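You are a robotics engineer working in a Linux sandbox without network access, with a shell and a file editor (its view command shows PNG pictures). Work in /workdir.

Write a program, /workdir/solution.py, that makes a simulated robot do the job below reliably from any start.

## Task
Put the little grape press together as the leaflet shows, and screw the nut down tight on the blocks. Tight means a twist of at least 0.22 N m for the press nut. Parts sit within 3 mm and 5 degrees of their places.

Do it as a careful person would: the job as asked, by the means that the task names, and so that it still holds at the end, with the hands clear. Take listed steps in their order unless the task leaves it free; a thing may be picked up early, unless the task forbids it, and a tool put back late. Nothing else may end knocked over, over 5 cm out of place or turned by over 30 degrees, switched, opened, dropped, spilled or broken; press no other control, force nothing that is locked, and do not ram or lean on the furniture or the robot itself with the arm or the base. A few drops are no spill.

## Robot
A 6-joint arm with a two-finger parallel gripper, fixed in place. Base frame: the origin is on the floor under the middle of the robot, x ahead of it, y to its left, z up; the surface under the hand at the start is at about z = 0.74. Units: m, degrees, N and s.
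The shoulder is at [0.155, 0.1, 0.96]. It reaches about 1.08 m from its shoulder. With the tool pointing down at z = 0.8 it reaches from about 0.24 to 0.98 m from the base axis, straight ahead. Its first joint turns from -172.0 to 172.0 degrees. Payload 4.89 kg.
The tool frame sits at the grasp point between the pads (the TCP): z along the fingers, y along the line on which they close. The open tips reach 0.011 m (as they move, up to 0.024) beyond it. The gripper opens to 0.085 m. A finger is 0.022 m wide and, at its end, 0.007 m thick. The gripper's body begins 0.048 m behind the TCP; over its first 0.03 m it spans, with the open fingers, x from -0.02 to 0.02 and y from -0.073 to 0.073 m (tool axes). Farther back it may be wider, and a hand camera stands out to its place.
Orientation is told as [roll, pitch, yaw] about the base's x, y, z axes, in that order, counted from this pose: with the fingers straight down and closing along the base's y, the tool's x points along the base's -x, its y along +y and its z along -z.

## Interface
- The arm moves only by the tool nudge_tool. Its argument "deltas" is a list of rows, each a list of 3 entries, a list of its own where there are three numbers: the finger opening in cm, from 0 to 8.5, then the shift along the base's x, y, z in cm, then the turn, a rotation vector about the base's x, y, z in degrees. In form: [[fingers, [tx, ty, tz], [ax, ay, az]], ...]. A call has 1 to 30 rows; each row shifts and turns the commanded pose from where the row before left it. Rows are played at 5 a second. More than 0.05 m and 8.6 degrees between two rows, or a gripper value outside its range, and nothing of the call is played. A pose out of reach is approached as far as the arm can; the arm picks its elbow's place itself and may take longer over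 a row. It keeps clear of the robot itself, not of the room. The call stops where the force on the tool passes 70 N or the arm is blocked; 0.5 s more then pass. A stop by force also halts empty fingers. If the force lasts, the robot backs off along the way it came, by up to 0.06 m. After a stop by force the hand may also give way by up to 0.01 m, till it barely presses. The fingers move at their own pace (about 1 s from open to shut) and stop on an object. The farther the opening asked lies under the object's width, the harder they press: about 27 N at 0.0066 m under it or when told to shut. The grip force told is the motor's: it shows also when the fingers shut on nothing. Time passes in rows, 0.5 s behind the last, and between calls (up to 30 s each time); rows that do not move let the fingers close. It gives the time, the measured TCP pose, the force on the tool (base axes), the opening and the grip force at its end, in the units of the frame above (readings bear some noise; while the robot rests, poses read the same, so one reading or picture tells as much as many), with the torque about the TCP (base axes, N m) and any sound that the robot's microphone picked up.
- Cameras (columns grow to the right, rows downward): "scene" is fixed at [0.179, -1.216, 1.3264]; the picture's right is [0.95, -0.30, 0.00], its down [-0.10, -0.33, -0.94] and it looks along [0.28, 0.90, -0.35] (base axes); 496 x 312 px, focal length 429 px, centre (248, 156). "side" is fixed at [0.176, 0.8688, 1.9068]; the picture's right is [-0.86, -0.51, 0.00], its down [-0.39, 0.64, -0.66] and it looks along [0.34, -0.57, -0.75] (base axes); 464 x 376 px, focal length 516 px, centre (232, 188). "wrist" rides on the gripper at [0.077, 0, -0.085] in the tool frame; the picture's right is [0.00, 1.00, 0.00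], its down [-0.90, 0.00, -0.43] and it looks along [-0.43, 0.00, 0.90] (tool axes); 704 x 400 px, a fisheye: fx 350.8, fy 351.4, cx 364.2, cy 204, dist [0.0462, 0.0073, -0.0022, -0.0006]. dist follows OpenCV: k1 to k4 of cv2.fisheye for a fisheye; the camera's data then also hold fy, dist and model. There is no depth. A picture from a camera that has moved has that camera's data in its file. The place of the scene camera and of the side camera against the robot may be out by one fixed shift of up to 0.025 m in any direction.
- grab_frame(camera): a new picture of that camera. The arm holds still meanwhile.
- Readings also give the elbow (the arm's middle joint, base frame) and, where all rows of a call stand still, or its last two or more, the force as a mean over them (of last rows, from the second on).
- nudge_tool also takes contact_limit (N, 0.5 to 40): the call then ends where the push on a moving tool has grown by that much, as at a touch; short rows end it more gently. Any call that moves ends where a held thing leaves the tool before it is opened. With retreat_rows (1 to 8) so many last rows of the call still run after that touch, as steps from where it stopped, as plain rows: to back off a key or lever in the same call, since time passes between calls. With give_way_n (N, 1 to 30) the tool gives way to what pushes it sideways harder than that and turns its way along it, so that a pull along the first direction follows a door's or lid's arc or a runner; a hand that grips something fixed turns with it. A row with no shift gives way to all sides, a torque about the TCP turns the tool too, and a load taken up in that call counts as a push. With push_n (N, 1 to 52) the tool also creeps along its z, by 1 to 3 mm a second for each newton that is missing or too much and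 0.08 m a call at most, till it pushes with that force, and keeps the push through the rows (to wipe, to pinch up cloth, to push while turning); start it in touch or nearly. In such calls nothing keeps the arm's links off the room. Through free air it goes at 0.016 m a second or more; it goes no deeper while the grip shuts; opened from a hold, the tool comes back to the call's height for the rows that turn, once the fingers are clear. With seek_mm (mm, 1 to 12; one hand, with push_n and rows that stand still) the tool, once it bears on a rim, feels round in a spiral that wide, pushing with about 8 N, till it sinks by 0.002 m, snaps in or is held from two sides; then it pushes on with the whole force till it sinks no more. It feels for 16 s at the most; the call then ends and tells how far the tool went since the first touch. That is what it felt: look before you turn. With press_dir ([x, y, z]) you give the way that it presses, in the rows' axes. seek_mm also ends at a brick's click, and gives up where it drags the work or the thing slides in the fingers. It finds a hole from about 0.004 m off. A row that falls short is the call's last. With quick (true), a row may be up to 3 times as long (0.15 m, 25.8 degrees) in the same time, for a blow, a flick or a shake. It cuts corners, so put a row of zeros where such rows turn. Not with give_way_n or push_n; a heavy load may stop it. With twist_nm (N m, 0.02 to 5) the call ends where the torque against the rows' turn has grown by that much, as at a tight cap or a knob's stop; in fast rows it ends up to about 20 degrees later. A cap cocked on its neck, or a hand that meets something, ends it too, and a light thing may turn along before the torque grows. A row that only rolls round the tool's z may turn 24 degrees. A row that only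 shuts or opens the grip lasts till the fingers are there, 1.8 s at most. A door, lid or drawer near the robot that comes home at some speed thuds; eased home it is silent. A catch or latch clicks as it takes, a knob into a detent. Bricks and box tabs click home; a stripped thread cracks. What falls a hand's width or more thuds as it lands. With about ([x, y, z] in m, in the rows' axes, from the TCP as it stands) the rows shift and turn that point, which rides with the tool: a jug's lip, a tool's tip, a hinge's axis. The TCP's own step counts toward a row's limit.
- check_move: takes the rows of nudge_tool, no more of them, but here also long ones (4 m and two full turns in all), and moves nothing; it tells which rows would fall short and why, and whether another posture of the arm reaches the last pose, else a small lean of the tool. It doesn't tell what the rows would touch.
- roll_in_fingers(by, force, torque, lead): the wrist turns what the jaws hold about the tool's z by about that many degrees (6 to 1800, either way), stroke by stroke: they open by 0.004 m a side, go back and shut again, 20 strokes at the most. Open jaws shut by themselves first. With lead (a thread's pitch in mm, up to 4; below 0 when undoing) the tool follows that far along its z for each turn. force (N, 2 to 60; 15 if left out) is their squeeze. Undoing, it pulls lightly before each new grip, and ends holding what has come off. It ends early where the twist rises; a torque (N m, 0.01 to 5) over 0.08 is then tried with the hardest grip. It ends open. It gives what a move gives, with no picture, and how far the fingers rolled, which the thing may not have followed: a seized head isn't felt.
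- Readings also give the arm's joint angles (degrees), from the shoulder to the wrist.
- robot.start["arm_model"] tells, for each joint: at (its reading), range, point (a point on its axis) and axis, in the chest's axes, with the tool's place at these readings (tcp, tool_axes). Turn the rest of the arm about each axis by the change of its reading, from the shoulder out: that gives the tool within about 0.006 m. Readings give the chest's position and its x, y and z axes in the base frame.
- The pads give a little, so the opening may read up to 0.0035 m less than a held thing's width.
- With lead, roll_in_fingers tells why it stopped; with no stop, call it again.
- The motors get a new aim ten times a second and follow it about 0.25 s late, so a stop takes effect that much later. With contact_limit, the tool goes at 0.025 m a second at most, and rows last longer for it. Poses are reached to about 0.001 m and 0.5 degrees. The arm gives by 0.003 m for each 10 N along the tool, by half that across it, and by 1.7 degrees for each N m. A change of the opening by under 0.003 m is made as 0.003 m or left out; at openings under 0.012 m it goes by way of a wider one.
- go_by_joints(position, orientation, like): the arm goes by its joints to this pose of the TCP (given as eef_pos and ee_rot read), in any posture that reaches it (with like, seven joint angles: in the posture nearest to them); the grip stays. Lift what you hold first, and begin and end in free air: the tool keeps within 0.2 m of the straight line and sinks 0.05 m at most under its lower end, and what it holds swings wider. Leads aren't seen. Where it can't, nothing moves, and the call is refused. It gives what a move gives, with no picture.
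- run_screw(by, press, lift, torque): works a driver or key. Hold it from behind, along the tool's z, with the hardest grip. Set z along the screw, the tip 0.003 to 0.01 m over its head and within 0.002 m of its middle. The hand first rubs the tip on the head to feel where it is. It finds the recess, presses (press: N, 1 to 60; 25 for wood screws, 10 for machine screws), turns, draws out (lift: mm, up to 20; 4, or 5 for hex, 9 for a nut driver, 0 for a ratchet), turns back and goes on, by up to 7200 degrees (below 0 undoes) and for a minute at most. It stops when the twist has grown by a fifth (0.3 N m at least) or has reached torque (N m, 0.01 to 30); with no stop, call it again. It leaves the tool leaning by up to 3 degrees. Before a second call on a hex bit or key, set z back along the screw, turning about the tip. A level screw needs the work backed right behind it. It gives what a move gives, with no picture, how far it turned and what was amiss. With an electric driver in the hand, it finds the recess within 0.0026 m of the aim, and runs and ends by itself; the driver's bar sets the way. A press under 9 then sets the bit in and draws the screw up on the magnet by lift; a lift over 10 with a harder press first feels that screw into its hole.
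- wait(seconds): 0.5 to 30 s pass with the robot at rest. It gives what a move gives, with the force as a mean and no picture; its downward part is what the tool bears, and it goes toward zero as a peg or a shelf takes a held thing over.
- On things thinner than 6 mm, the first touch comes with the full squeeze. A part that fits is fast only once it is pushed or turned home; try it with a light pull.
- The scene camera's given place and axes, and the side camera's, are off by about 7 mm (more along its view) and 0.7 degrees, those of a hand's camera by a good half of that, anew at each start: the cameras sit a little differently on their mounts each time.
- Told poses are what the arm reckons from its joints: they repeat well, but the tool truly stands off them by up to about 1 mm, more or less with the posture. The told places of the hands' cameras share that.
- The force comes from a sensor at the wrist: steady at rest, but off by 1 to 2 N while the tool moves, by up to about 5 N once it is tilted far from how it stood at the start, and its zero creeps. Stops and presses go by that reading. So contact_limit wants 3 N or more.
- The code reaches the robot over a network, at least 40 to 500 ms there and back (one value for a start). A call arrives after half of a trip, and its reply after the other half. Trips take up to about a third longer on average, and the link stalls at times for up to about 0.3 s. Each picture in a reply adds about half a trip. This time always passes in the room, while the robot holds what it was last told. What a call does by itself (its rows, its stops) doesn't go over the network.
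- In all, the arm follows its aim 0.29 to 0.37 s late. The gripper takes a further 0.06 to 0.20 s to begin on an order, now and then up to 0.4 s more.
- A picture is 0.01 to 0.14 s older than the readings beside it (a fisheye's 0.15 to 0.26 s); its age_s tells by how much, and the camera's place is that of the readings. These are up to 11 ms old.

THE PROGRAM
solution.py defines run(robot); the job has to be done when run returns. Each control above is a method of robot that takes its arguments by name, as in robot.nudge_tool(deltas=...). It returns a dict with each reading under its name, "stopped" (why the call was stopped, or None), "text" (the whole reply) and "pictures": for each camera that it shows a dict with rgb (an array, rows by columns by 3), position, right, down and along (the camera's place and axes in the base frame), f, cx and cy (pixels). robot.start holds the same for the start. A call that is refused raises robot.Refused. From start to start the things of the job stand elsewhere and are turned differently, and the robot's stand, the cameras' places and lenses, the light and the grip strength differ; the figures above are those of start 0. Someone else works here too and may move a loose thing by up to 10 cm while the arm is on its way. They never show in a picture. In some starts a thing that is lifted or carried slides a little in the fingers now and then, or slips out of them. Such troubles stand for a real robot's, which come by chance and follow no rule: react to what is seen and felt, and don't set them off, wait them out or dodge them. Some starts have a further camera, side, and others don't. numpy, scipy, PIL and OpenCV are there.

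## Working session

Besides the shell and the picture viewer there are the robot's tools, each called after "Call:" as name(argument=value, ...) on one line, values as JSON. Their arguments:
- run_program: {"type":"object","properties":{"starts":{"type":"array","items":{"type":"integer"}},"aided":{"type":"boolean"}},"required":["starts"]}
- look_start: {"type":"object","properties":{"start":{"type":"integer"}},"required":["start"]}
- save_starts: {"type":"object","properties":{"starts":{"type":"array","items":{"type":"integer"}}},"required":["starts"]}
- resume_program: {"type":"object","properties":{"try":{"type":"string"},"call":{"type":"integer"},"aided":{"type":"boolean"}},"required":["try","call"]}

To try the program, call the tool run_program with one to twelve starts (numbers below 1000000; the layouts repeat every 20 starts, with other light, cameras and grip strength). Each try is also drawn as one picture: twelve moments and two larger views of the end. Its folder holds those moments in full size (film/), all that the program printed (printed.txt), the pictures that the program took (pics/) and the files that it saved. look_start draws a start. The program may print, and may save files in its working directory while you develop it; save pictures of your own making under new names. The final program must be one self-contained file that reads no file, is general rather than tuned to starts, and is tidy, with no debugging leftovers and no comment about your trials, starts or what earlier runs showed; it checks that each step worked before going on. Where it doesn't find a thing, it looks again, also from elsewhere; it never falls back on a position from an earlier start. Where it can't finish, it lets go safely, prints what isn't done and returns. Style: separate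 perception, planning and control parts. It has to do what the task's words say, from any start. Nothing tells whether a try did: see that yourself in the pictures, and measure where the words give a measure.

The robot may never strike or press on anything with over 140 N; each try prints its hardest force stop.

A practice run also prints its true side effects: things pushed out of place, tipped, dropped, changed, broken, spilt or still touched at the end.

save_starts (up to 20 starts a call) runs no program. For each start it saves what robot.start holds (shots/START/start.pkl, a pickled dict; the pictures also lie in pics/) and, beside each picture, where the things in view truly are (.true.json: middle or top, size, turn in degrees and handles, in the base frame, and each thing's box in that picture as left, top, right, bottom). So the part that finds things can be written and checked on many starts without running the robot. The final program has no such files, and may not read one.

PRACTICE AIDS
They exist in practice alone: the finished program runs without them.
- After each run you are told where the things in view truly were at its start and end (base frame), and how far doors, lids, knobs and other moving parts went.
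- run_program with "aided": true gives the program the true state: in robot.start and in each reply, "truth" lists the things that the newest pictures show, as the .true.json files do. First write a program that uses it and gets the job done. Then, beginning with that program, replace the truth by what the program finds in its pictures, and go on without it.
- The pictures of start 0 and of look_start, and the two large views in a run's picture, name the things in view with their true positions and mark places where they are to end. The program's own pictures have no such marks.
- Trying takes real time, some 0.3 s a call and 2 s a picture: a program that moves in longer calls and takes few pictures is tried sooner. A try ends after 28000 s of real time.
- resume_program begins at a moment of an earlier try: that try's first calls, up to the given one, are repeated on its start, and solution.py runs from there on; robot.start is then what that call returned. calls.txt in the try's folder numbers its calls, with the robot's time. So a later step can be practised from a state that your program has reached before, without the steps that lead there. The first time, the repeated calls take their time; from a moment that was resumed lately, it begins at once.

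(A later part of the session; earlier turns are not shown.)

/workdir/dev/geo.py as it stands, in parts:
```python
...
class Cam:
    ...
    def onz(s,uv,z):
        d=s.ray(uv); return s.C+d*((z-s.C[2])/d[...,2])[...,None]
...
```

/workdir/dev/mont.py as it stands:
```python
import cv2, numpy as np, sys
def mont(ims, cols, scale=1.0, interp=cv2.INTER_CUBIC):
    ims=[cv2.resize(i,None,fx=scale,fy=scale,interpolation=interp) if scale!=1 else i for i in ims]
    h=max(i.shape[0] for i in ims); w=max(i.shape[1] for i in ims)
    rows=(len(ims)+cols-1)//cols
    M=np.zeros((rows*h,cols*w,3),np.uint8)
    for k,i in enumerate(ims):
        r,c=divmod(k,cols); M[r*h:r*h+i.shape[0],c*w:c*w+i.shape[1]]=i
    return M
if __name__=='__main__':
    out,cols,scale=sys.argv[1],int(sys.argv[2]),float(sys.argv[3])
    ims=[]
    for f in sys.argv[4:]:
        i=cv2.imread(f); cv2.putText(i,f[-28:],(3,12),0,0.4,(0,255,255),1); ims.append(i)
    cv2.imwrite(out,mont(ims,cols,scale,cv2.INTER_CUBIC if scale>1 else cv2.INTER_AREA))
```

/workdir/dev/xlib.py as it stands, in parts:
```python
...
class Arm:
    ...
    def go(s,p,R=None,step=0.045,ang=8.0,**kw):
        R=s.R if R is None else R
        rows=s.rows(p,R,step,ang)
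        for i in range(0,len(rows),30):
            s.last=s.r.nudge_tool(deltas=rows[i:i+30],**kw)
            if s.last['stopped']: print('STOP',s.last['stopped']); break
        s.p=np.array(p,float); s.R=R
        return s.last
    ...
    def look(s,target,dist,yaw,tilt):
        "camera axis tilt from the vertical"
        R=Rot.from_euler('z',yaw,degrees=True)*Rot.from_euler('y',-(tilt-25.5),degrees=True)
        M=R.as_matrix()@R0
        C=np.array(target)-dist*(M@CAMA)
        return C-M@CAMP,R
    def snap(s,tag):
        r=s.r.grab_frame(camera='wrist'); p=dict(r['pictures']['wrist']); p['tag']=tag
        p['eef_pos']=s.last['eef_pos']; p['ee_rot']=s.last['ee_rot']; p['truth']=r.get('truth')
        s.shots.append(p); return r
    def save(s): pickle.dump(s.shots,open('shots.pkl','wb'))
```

View /workdir/tmp/a.png

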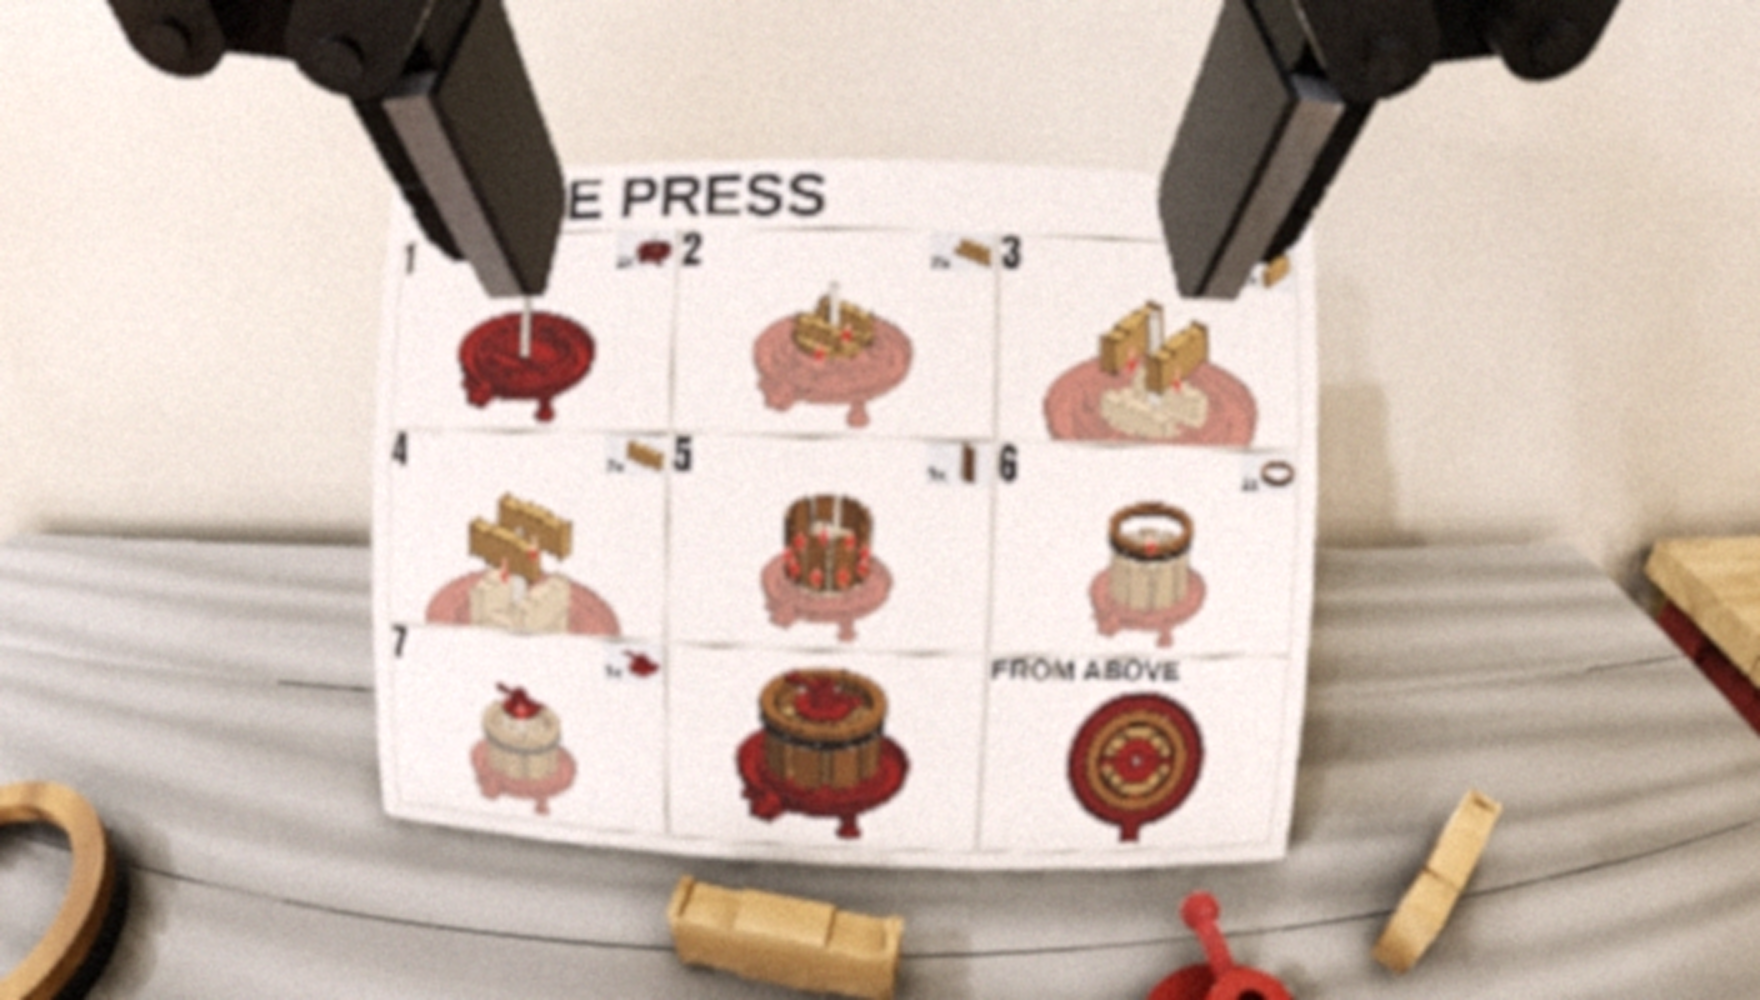

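View /workdir/tmp/b.png

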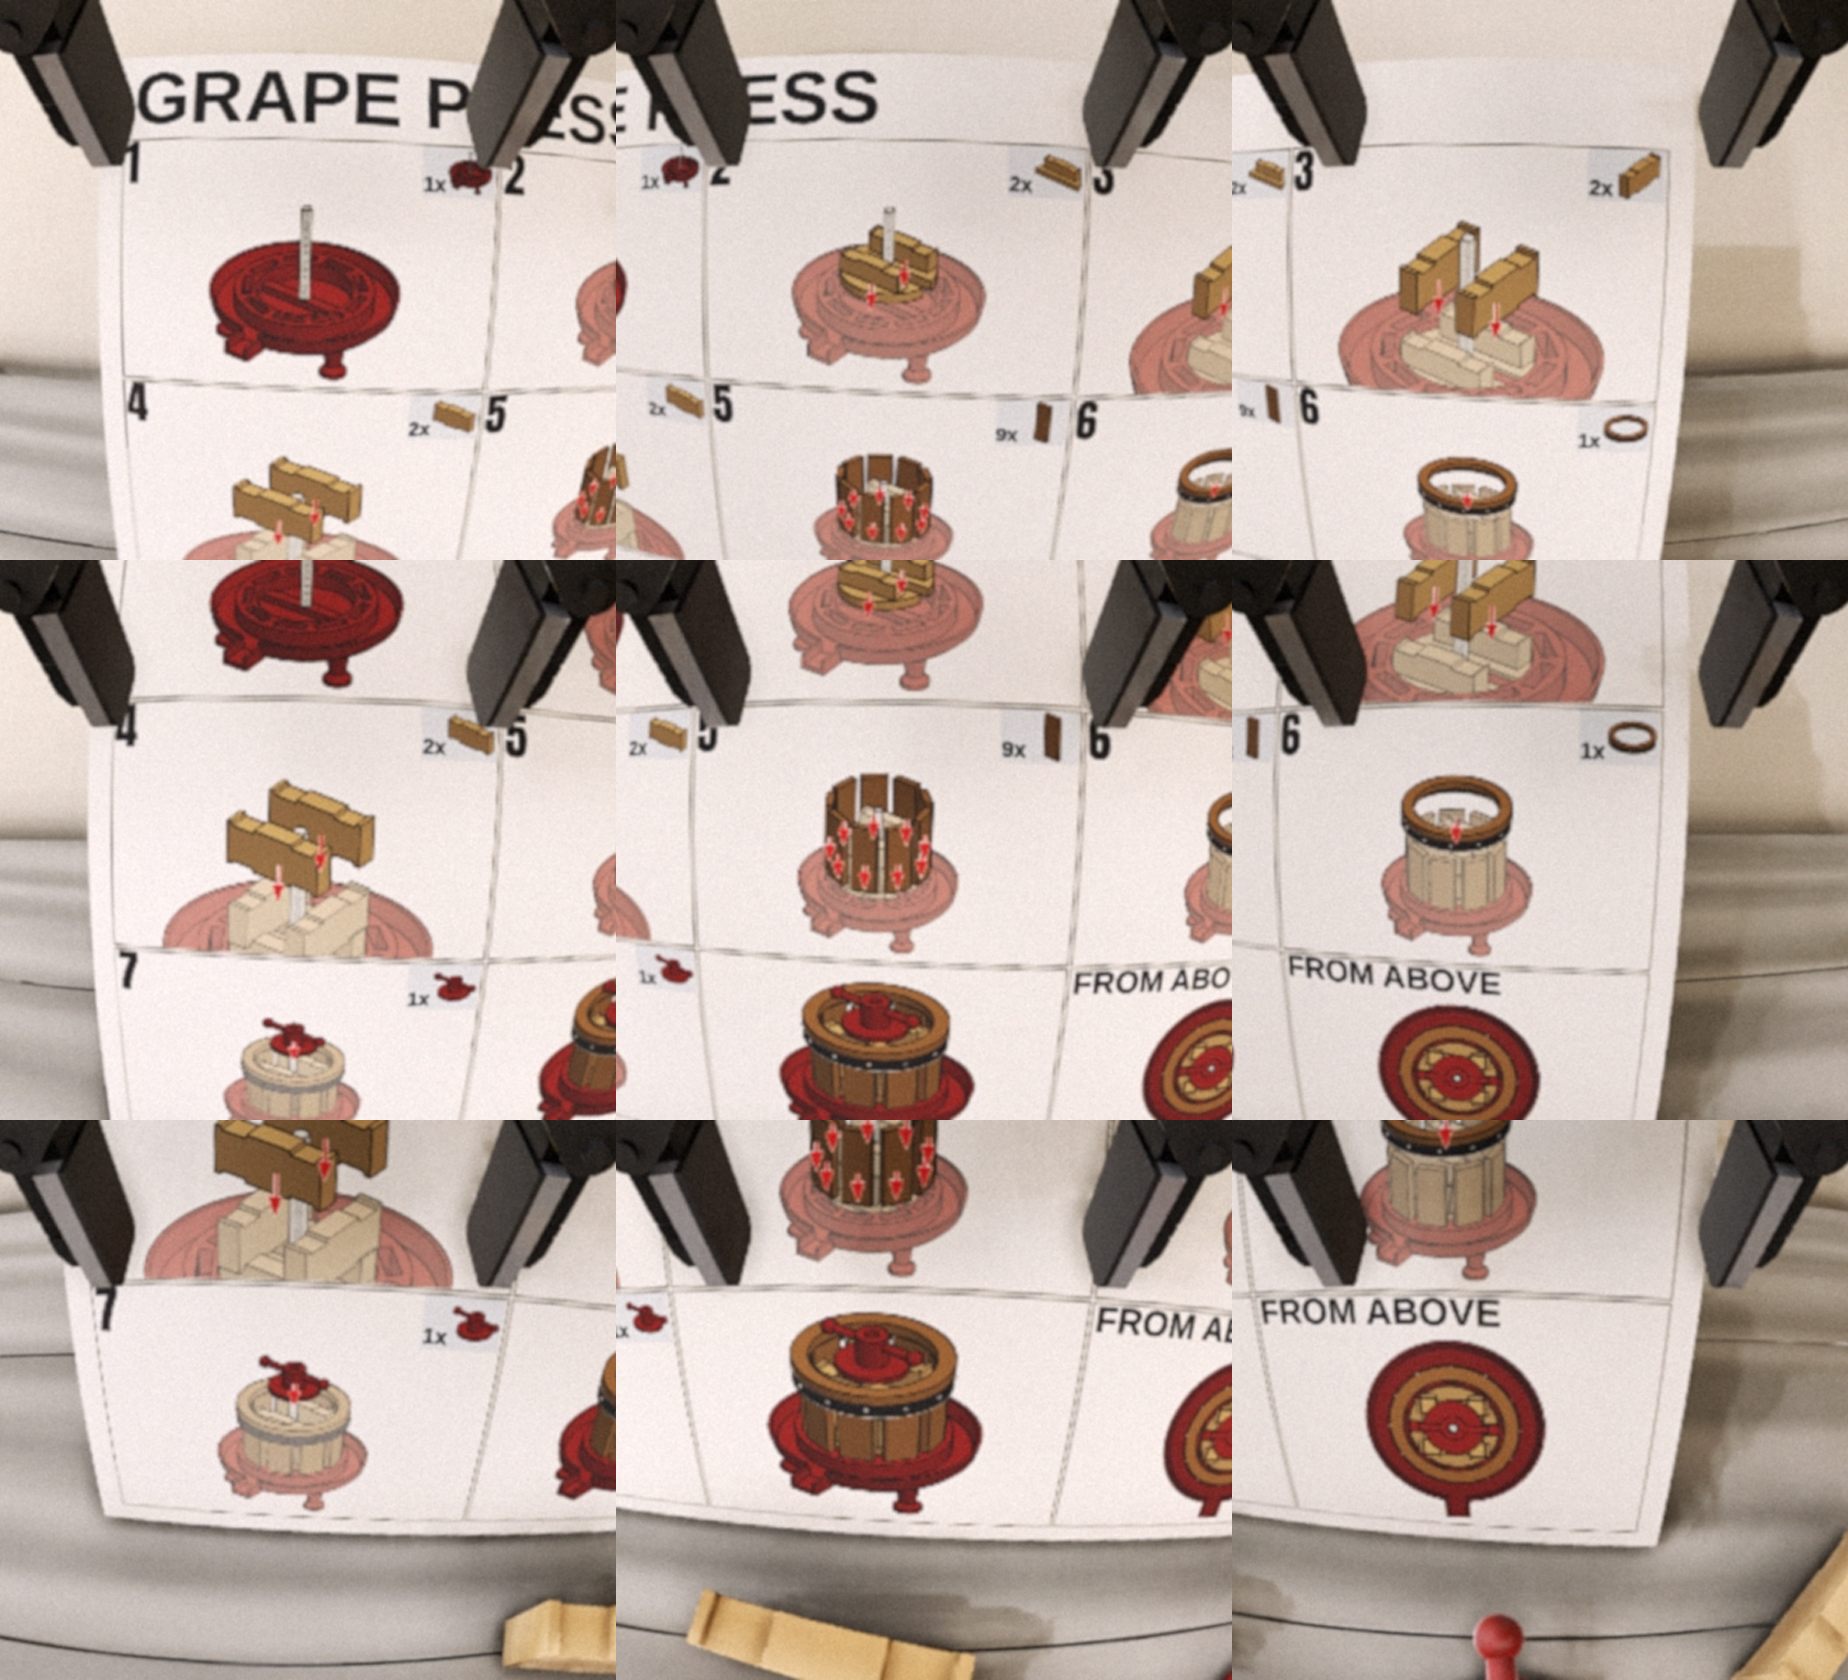

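```bash
cd /workdir; python3 -c "
import sys; sys.path.insert(0,'dev')
from geo import *
import pickle
s=pickle.load(open('shots/3/start.pkl','rb'))
sd=Cam(s['pictures']['side']); sc=Cam(s['pictures']['scene']); w=Cam(s['pictures']['wrist'])
print('nut',w.onz([366,285],0.745),'hoop',w.onz([672,292],0.76), sd.onz([1565-1392,246],.76))
"
cat dev/xlib.py > solution.py; cat >> solution.py <<'E'
def run(robot):
    a=Arm(robot)
    a.go(a.p+[0,0,0.06])
    def tour(tag,t,views):
        for dist,yaw,tilt in views:
            p,R=a.look(t,dist,yaw,tilt)
            if np.linalg.norm(p-a.p)>0.2 or tag=='press':
                a.go([a.p[0],a.p[1],max(a.p[2],1.0)]); a.go([p[0],p[1],max(p[2],1.0)],R)
            a.go(p,R); robot.wait(seconds=0.5); a.snap(f'{tag} {dist} {yaw} {tilt}'); print(tag,p.round(4),a.last['eef_pos'],a.last['ee_rot'],a.last['joint angles'])
    tour('board',[0.526,-0.214,0.76],[(0.17,0,0),(0.17,0,25),(0.18,-85,50),(0.18,85,50),(0.17,85,25),(0.18,0,50)])
    tour('block',[0.457,-0.023,0.76],[(0.17,0,0),(0.17,16,25),(0.18,16,55),(0.18,-74,45)])
    tour('nut',[0.675,-0.235,0.765],[(0.17,0,0),(0.17,0,25),(0.19,-20,55),(0.19,70,50)])
    tour('press',[0.729,0.016,0.80],[(0.23,0,0),(0.25,0,25),(0.26,0,50),(0.25,90,25),(0.26,90,50),(0.25,-90,25),(0.25,-45,40)])
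    tour('hoop',[0.715,0.28,0.76],[(0.22,0,0),(0.22,0,25),(0.24,-70,55),(0.2,-70,25)])
    tour('rack',[0.505,0.232,0.82],[(0.2,0,0),(0.2,0,25),(0.24,0,50),(0.24,-93,50),(0.2,-93,20)])
    a.go([a.p[0],a.p[1],1.1])
    a.go([0.55,0,1.1],Rot.identity())
    a.save()
E
```

```text
nut [ 0.65402744 -0.23762388  0.745     ] hoop [0.69974347 0.292754   0.76      ] [0.69799204 0.29069608 0.76      ]
```

```bash
cd /workdir; sed -i 's/\[0.675,-0.235,0.765\]/[0.654,-0.237,0.765]/; s/\[0.715,0.28,0.76\]/[0.699,0.292,0.76]/' solution.py
```

```text
(no output)
```

Call:
run_program(starts=[3], aided=true)

```text
start 3: the program ran to its end; ended at 130 s after 113 calls; force stops 0; side effects: none; picture: runs/003_start3/film.png
truly, at the start (base frame, m): grape press middle [0.729, 0.006, 0.827], turned 4.0 degrees; half board middle [0.526, -0.214, 0.758], turned -173.0 degrees; half board middle [0.5, -0.43, 0.758], turned -35.0 degrees; notched block middle [0.457, -0.023, 0.759], turned 106.0 degrees; notched block middle [0.485, -0.319, 0.759], turned 18.0 degrees; notched block middle [0.817, -0.26, 0.759], turned -125.0 degrees; notched block middle [0.625, -0.396, 0.759], turned -74.0 degrees; oak stave middle [0.462, 0.286, 0.798], turned -93.0 degrees; oak stave middle [0.46, 0.234, 0.798], turned -93.0 degrees; oak stave middle [0.457, 0.182, 0.798], turned -93.0 degrees; oak stave middle [0.507, 0.284, 0.798], turned -93.0 degrees; oak stave middle [0.505, 0.232, 0.798], turned -93.0 degrees; oak stave middle [0.502, 0.18, 0.798], turned -93.0 degrees; oak stave middle [0.552, 0.281, 0.798], turned -93.0 degrees; oak stave middle [0.549, 0.229, 0.798], turned -93.0 degrees; oak stave middle [0.547, 0.177, 0.798], turned -93.0 degrees
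truly, at the end (base frame, m): grape press middle [0.729, 0.006, 0.827], turned 4.0 degrees; half board middle [0.526, -0.214, 0.758], turned -173.0 degrees; half board middle [0.5, -0.43, 0.758], turned -35.0 degrees; notched block middle [0.457, -0.023, 0.759], turned 106.0 degrees; notched block middle [0.485, -0.319, 0.759], turned 18.0 degrees; notched block middle [0.817, -0.26, 0.759], turned -125.0 degrees; notched block middle [0.625, -0.396, 0.759], turned -74.0 degrees; oak stave middle [0.462, 0.286, 0.798], turned -93.0 degrees; oak stave middle [0.46, 0.234, 0.798], turned -93.0 degrees; oak stave middle [0.457, 0.182, 0.798], turned -93.0 degrees; oak stave middle [0.507, 0.284, 0.798], turned -93.0 degrees; oak stave middle [0.505, 0.232, 0.798], turned -93.0 degrees; oak stave middle [0.502, 0.18, 0.798], turned -93.0 degrees; oak stave middle [0.552, 0.281, 0.798], turned -93.0 degrees; oak stave middle [0.549, 0.229, 0.798], turned -93.0 degrees; oak stave middle [0.547, 0.177, 0.798], turned -93.0 degrees
block [0.4497 0.0024 0.8328] [0.4251, -0.0316, 0.8285] [-0.1, -26.1, 13.6] [-42.2, -0.8, 0.0, 159.7, 174.3, 68.7, -52.8]
nut [ 0.6868 -0.237   0.8251] [0.6627, -0.2719, 0.8212] [47.6, -16.3, 69.3] [-35.8, 64.9, 0.0, 37.7, 53.0, 90.5, -112.1]
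nut [ 0.6583 -0.237   0.8334] [0.6339, -0.2712, 0.8301] [22.0, -23.4, 78.3] [-40.6, 44.6, 0.0, 72.0, 85.9, 81.9, -125.8]
nut [ 0.61   -0.221   0.8378] [0.5854, -0.2558, 0.8347] [-11.0, -26.0, 72.2] [-50.9, 25.3, 0.0, 111.8, 132.3, 62.3, -121.8]
nut [ 0.6402 -0.2749  0.8416] [0.6069, -0.2917, 0.8366] [-6.7, -25.0, 131.0] [-44.1, 38.5, 0.0, 81.6, 95.7, 81.2, -175.4]
press [0.7618 0.016  0.9201] [0.7288, -0.0009, 0.9153] [35.5, 3.9, 52.5] [-15.2, 47.6, 0.0, 53.8, 66.9, 80.3, -69.5]
press [0.6995 0.016  0.9409] [0.6665, -0.0006, 0.9355] [15.4, -11.4, 53.8] [-19.0, 23.3, 0.0, 91.7, 103.2, 74.9, -75.9]
press [0.635  0.016  0.9216] [0.6017, -0.0004, 0.9163] [-6.6, -25.1, 61.0] [-25.6, 8.6, 0.0, 123.2, 140.7, 65.6, -83.2]
press [ 0.729  -0.0135  0.9409] [0.6952, -0.0308, 0.9357] [15.4, -11.5, 143.7] [-11.4, 32.8, 0.0, 75.6, 91.6, 99.2, -155.3]
press [ 0.729  -0.078   0.9216] [0.6958, -0.0953, 0.9166] [-6.9, -25.0, 150.8] [-24.0, 36.9, 0.0, 71.6, 84.1, 81.0, -175.3]
press [0.729  0.0455 0.9409] [0.6955, 0.0285, 0.9355] [15.4, -11.4, -36.4] [-13.4, 17.8, 0.0, 107.9, 142.1, 80.2, 22.9]
press [0.6831 0.0619 0.9284] [0.6497, 0.0451, 0.9239] [2.5, -20.0, 12.4] [-13.3, 13.3, 0.0, 116.7, 147.2, 79.2, -24.5]
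hoop [0.7318 0.292  0.8701] [0.6979, 0.2756, 0.8652] [35.3, 3.8, 52.5] [5.0, 47.9, 0.0, 61.9, 80.3, 69.4, -51.7]
hoop [0.6822 0.292  0.8737] [0.6483, 0.2757, 0.8694] [15.1, -11.4, 54.0] [6.2, 29.5, 0.0, 95.4, 121.0, 71.6, -50.0]
hoop [0.669  0.3745 0.8615] [0.6354, 0.3585, 0.8576] [-11.8, -27.7, -6.8] [29.5, 34.2, 0.0, 99.6, 149.6, 115.7, 35.6]
hoop [0.6961 0.2999 0.8556] [0.6629, 0.2836, 0.8509] [15.4, -11.4, -16.2] [10.3, 28.9, 0.0, 106.9, 152.9, 81.2, 26.3]
rack [0.5378 0.232  0.9101] [0.5052, 0.2152, 0.9069] [35.4, 3.7, 52.6] [0.7, 20.0, 0.0, 101.4, 90.4, 71.6, -55.8]
rack [0.4966 0.232  0.9156] [0.4639, 0.2156, 0.9117] [15.1, -11.5, 54.1] [0.9, 2.2, 0.0, 124.5, 121.1, 71.9, -55.6]
rack [0.4264 0.232  0.9288] [0.3927, 0.2156, 0.925] [-6.9, -25.3, 60.8] [1.4, -17.9, 0.0, 148.6, 150.3, 72.4, -54.8]
rack [0.5091 0.3105 0.9288] [0.4759, 0.2935, 0.9252] [-7.0, -25.1, -32.1] [31.9, 11.2, 0.0, 117.1, 133.1, 115.6, 64.4]
rack [0.505  0.232  0.9159] [0.4723, 0.2151, 0.9117] [19.6, -8.3, -39.9] [6.6, -1.9, 0.0, 137.8, 155.8, 82.4, 46.4]
```

```bash
cd /workdir; head -12 runs/003_start3/printed.txt
```

```text
board [ 0.5588 -0.214   0.8201] [0.5589, -0.214, 0.8197] [0.3, 25.7, -0.1] [-31.7, 32.3, 0.0, 96.1, 106.0, 102.9, -29.0]
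board [ 0.5303 -0.214   0.8284] [0.5306, -0.2142, 0.8292] [-0.2, 0.4, 0.0] [-39.3, 18.9, 0.0, 119.0, 137.7, 90.4, -39.3]
board [ 0.5232 -0.1815  0.8302] [0.5225, -0.1807, 0.831] [0.2, -24.6, -85.2] [-27.0, 19.0, 0.0, 129.5, 162.3, 110.6, 55.6]
board [ 0.5232 -0.2465  0.8302] [0.5226, -0.2463, 0.8306] [-0.3, -24.5, 85.2] [-51.0, 23.8, 0.0, 109.1, 114.9, 73.1, -138.8]
board [ 0.5264 -0.2097  0.8284] [0.5258, -0.21, 0.8292] [0.0, 0.3, 85.0] [-39.3, 18.1, 0.0, 120.2, 138.5, 90.3, -124.3]
board [ 0.4934 -0.214   0.8302] [0.4929, -0.2142, 0.8312] [0.0, -24.6, 0.0] [-52.6, 13.2, 0.0, 139.7, 168.5, 70.7, -49.9]
block [ 0.4898 -0.023   0.8201] [0.4885, -0.0229, 0.8216] [-0.1, 25.6, 0.2] [-16.9, 20.4, 0.0, 114.6, 110.4, 97.4, -15.6]
block [ 0.4612 -0.0218  0.8284] [0.4609, -0.0218, 0.8304] [0.0, 0.5, 16.0] [-22.4, 5.5, 0.0, 136.8, 141.9, 90.3, -38.4]
block [ 0.4199 -0.0336  0.8271] [0.4235, -0.0327, 0.8288] [-0.1, -26.2, 16.1] [-43.4, -1.6, 0.0, 159.6, 172.1, 67.7, -56.7]
block [0.4497 0.0024 0.8328] [0.4251, -0.0316, 0.8285] [-0.1, -26.1, 13.6] [-42.2, -0.8, 0.0, 159.7, 174.3, 68.7, -52.8]
nut [ 0.6868 -0.237   0.8251] [0.6627, -0.2719, 0.8212] [47.6, -16.3, 69.3] [-35.8, 64.9, 0.0, 37.7, 53.0, 90.5, -112.1]
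nut [ 0.6583 -0.237   0.8334] [0.6339, -0.2712, 0.8301] [22.0, -23.4, 78.3] [-40.6, 44.6, 0.0, 72.0, 85.9, 81.9, -125.8]
```

```bash
cd /workdir; python3 -c "
import sys; sys.path.insert(0,'dev')
from mont import *
import pickle
S=pickle.load(open('runs/003_start3/shots.pkl','rb'))
ims=[s['rgb'][:,:,::-1].copy() for s in S]
for i,s in zip(ims,S): cv2.putText(i,s['tag'],(150,15),0,.5,(0,255,255))
cv2.imwrite('tmp/a.png',mont([i[:,130:600] for i in ims[:9]],3,1.3))
cv2.imwrite('tmp/b.png',mont([i[:,:] for i in ims[10:22]],3,.95))
print(set(t['name'] for s in S for t in s['truth']))
"
```

```text
{'oak stave', 'grape press', 'notched block', 'half board'}
```

View /workdir/tmp/a.png

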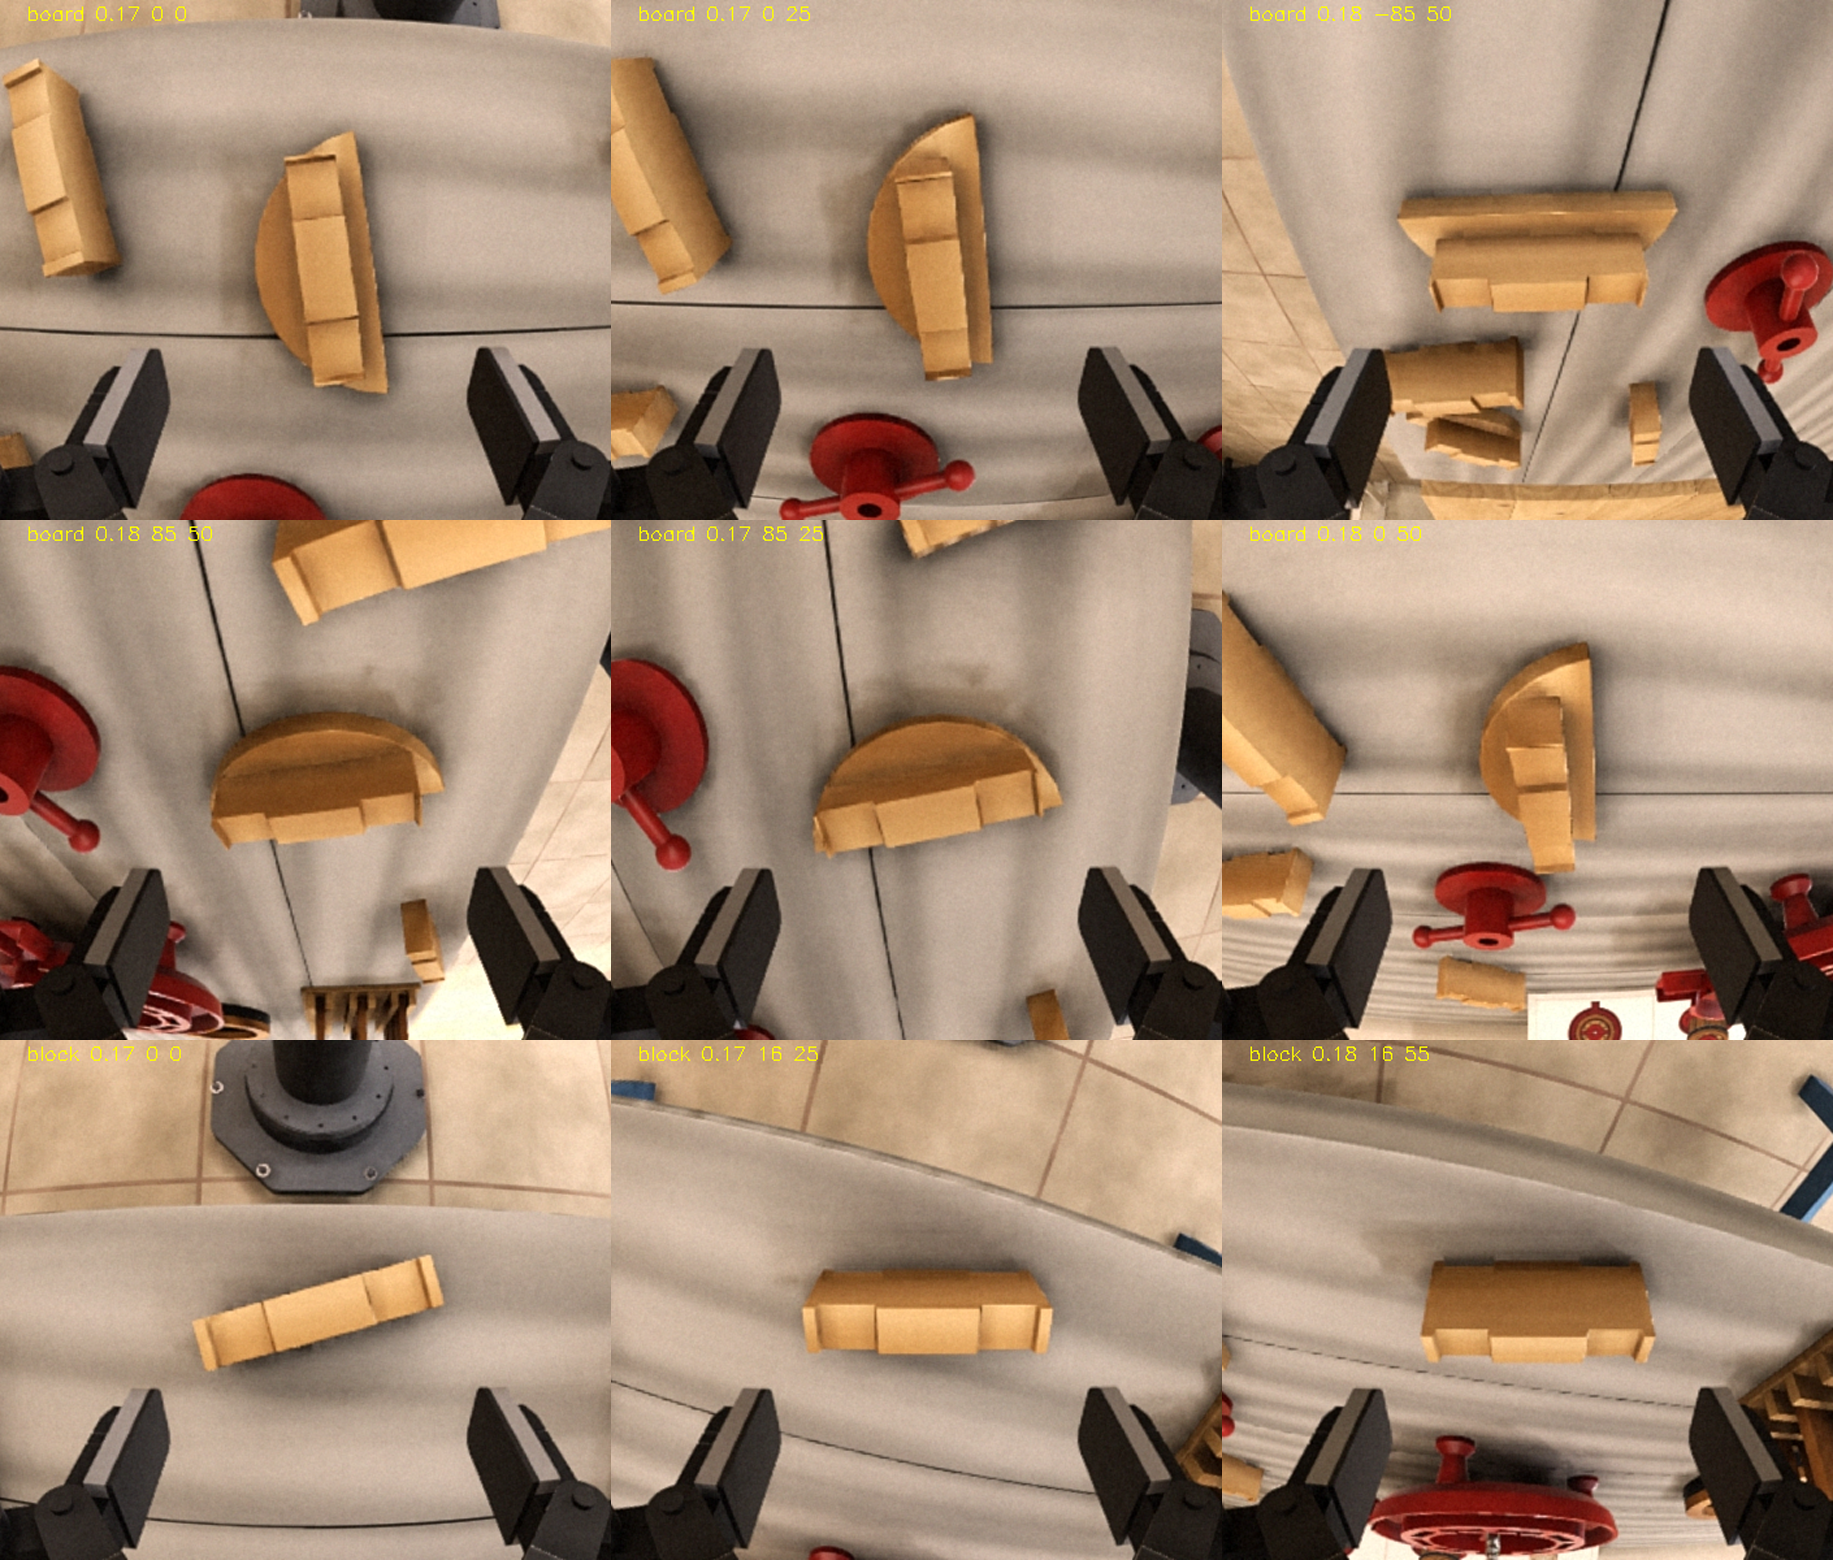

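View /workdir/tmp/b.png

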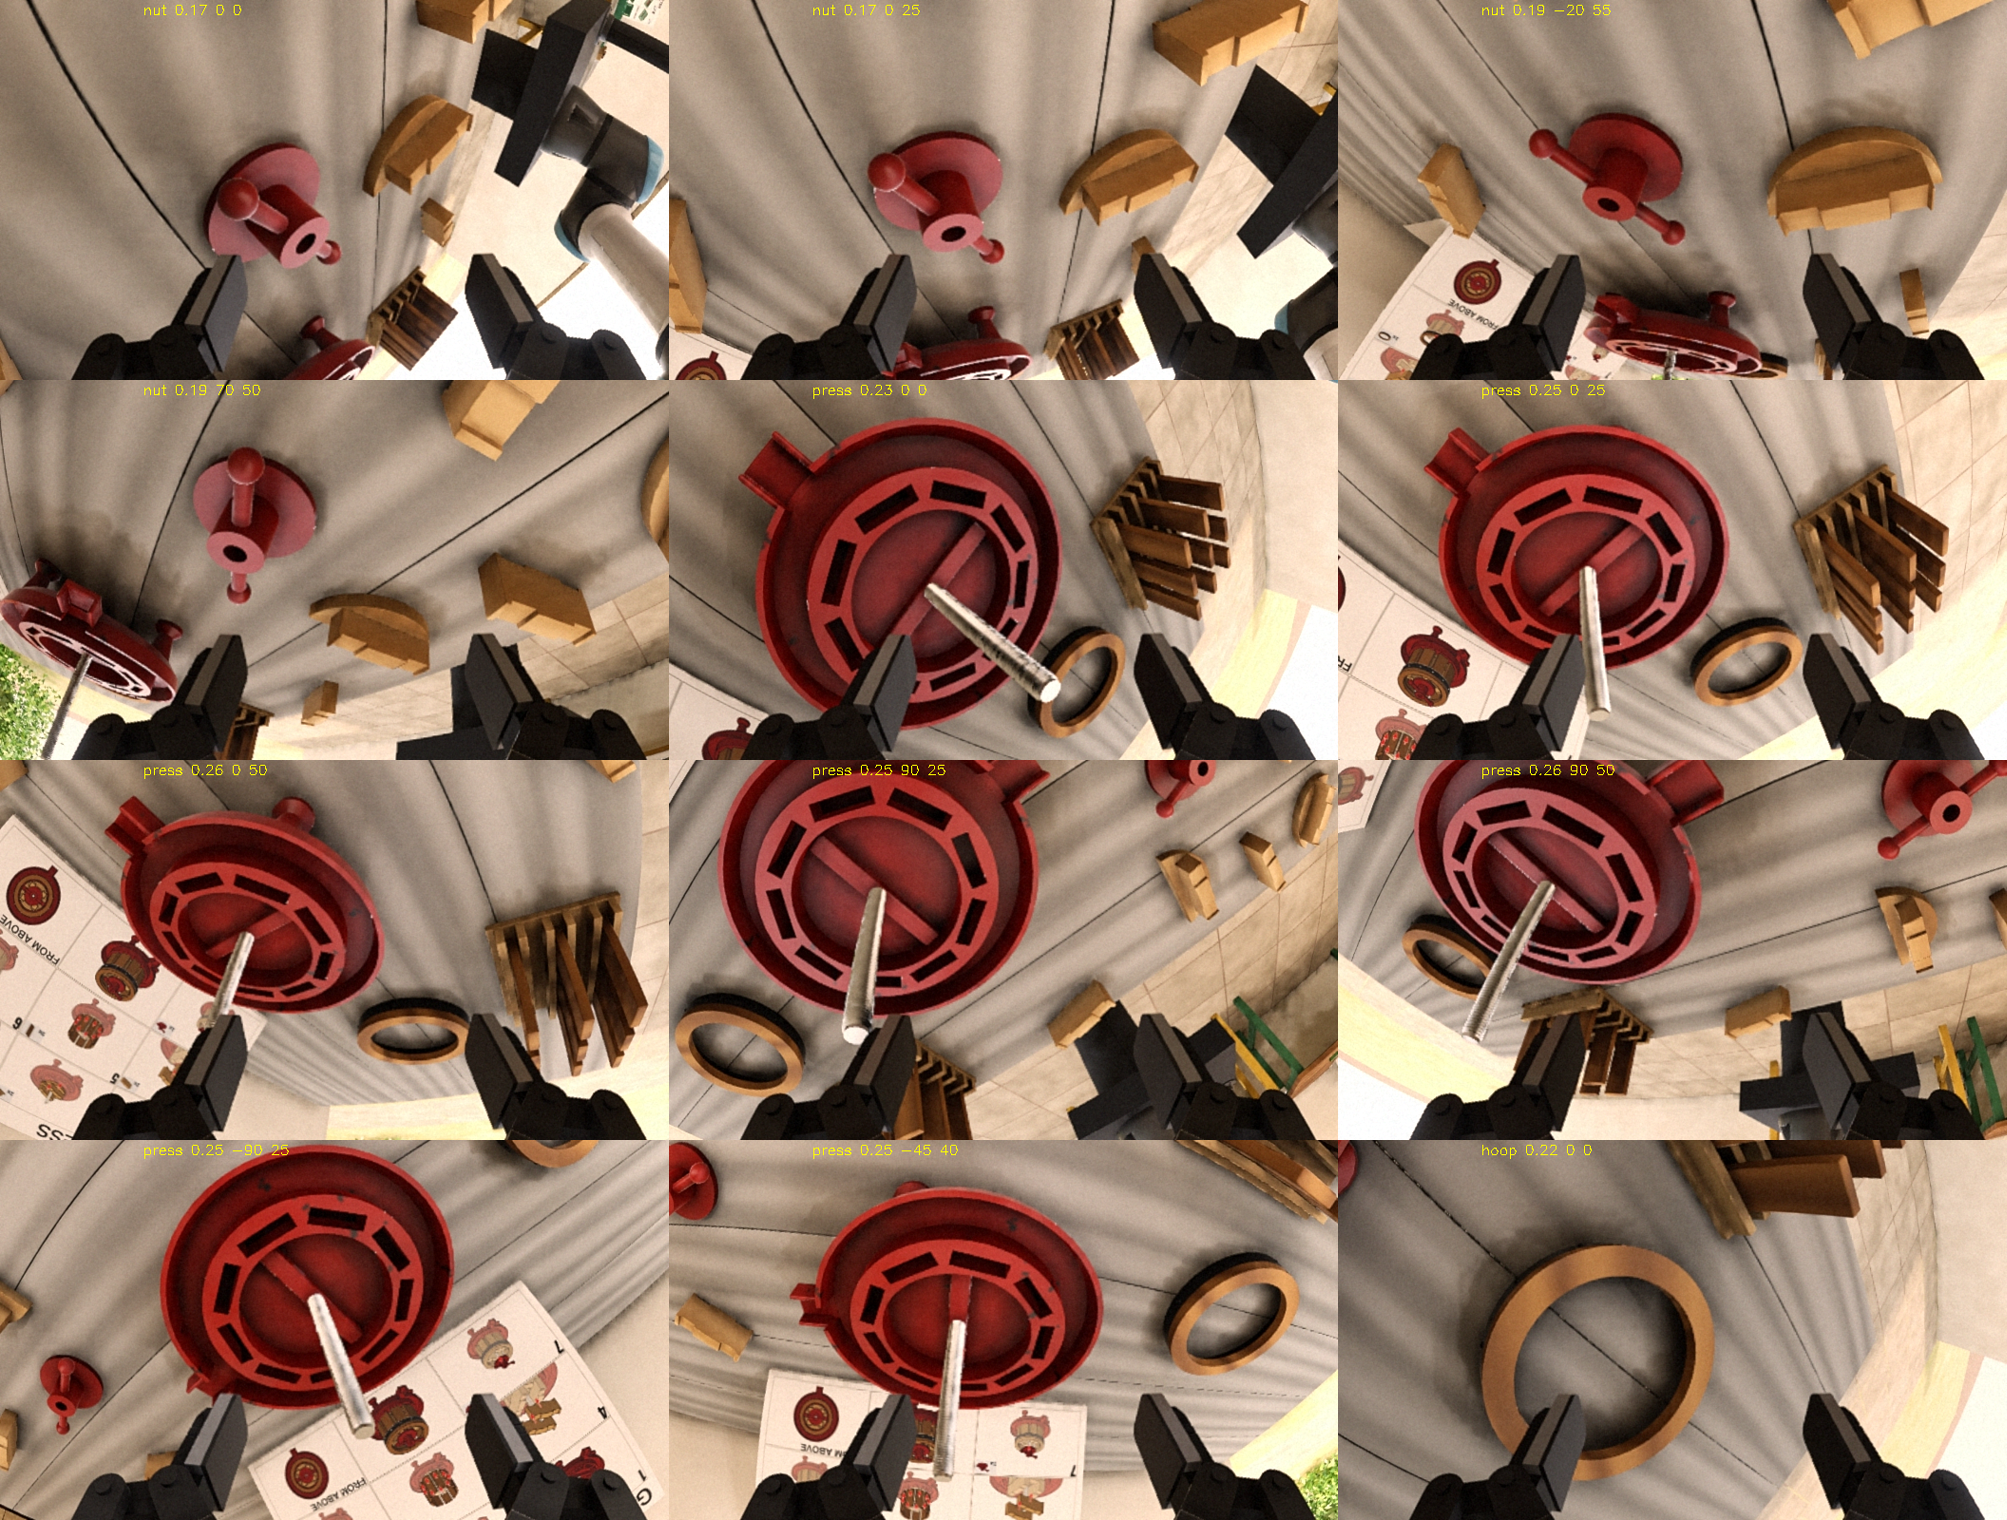

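```bash
cd /workdir; python3 -c "
import sys; sys.path.insert(0,'dev')
from mont import *
import pickle
S=pickle.load(open('runs/003_start3/shots.pkl','rb'))
ims=[s['rgb'][::-1,::-1,::-1].copy() for s in S]
cv2.imwrite('tmp/a.png',mont([ims[8][130:260,230:460],ims[2][140:270,230:460],ims[3][130:260,210:440],ims[7][130:260,230:460]],2,4))
cv2.imwrite('tmp/b.png',mont([i[:,:] for i in ims[22:30]],3,.95))
"
```

```text
(no output)
```

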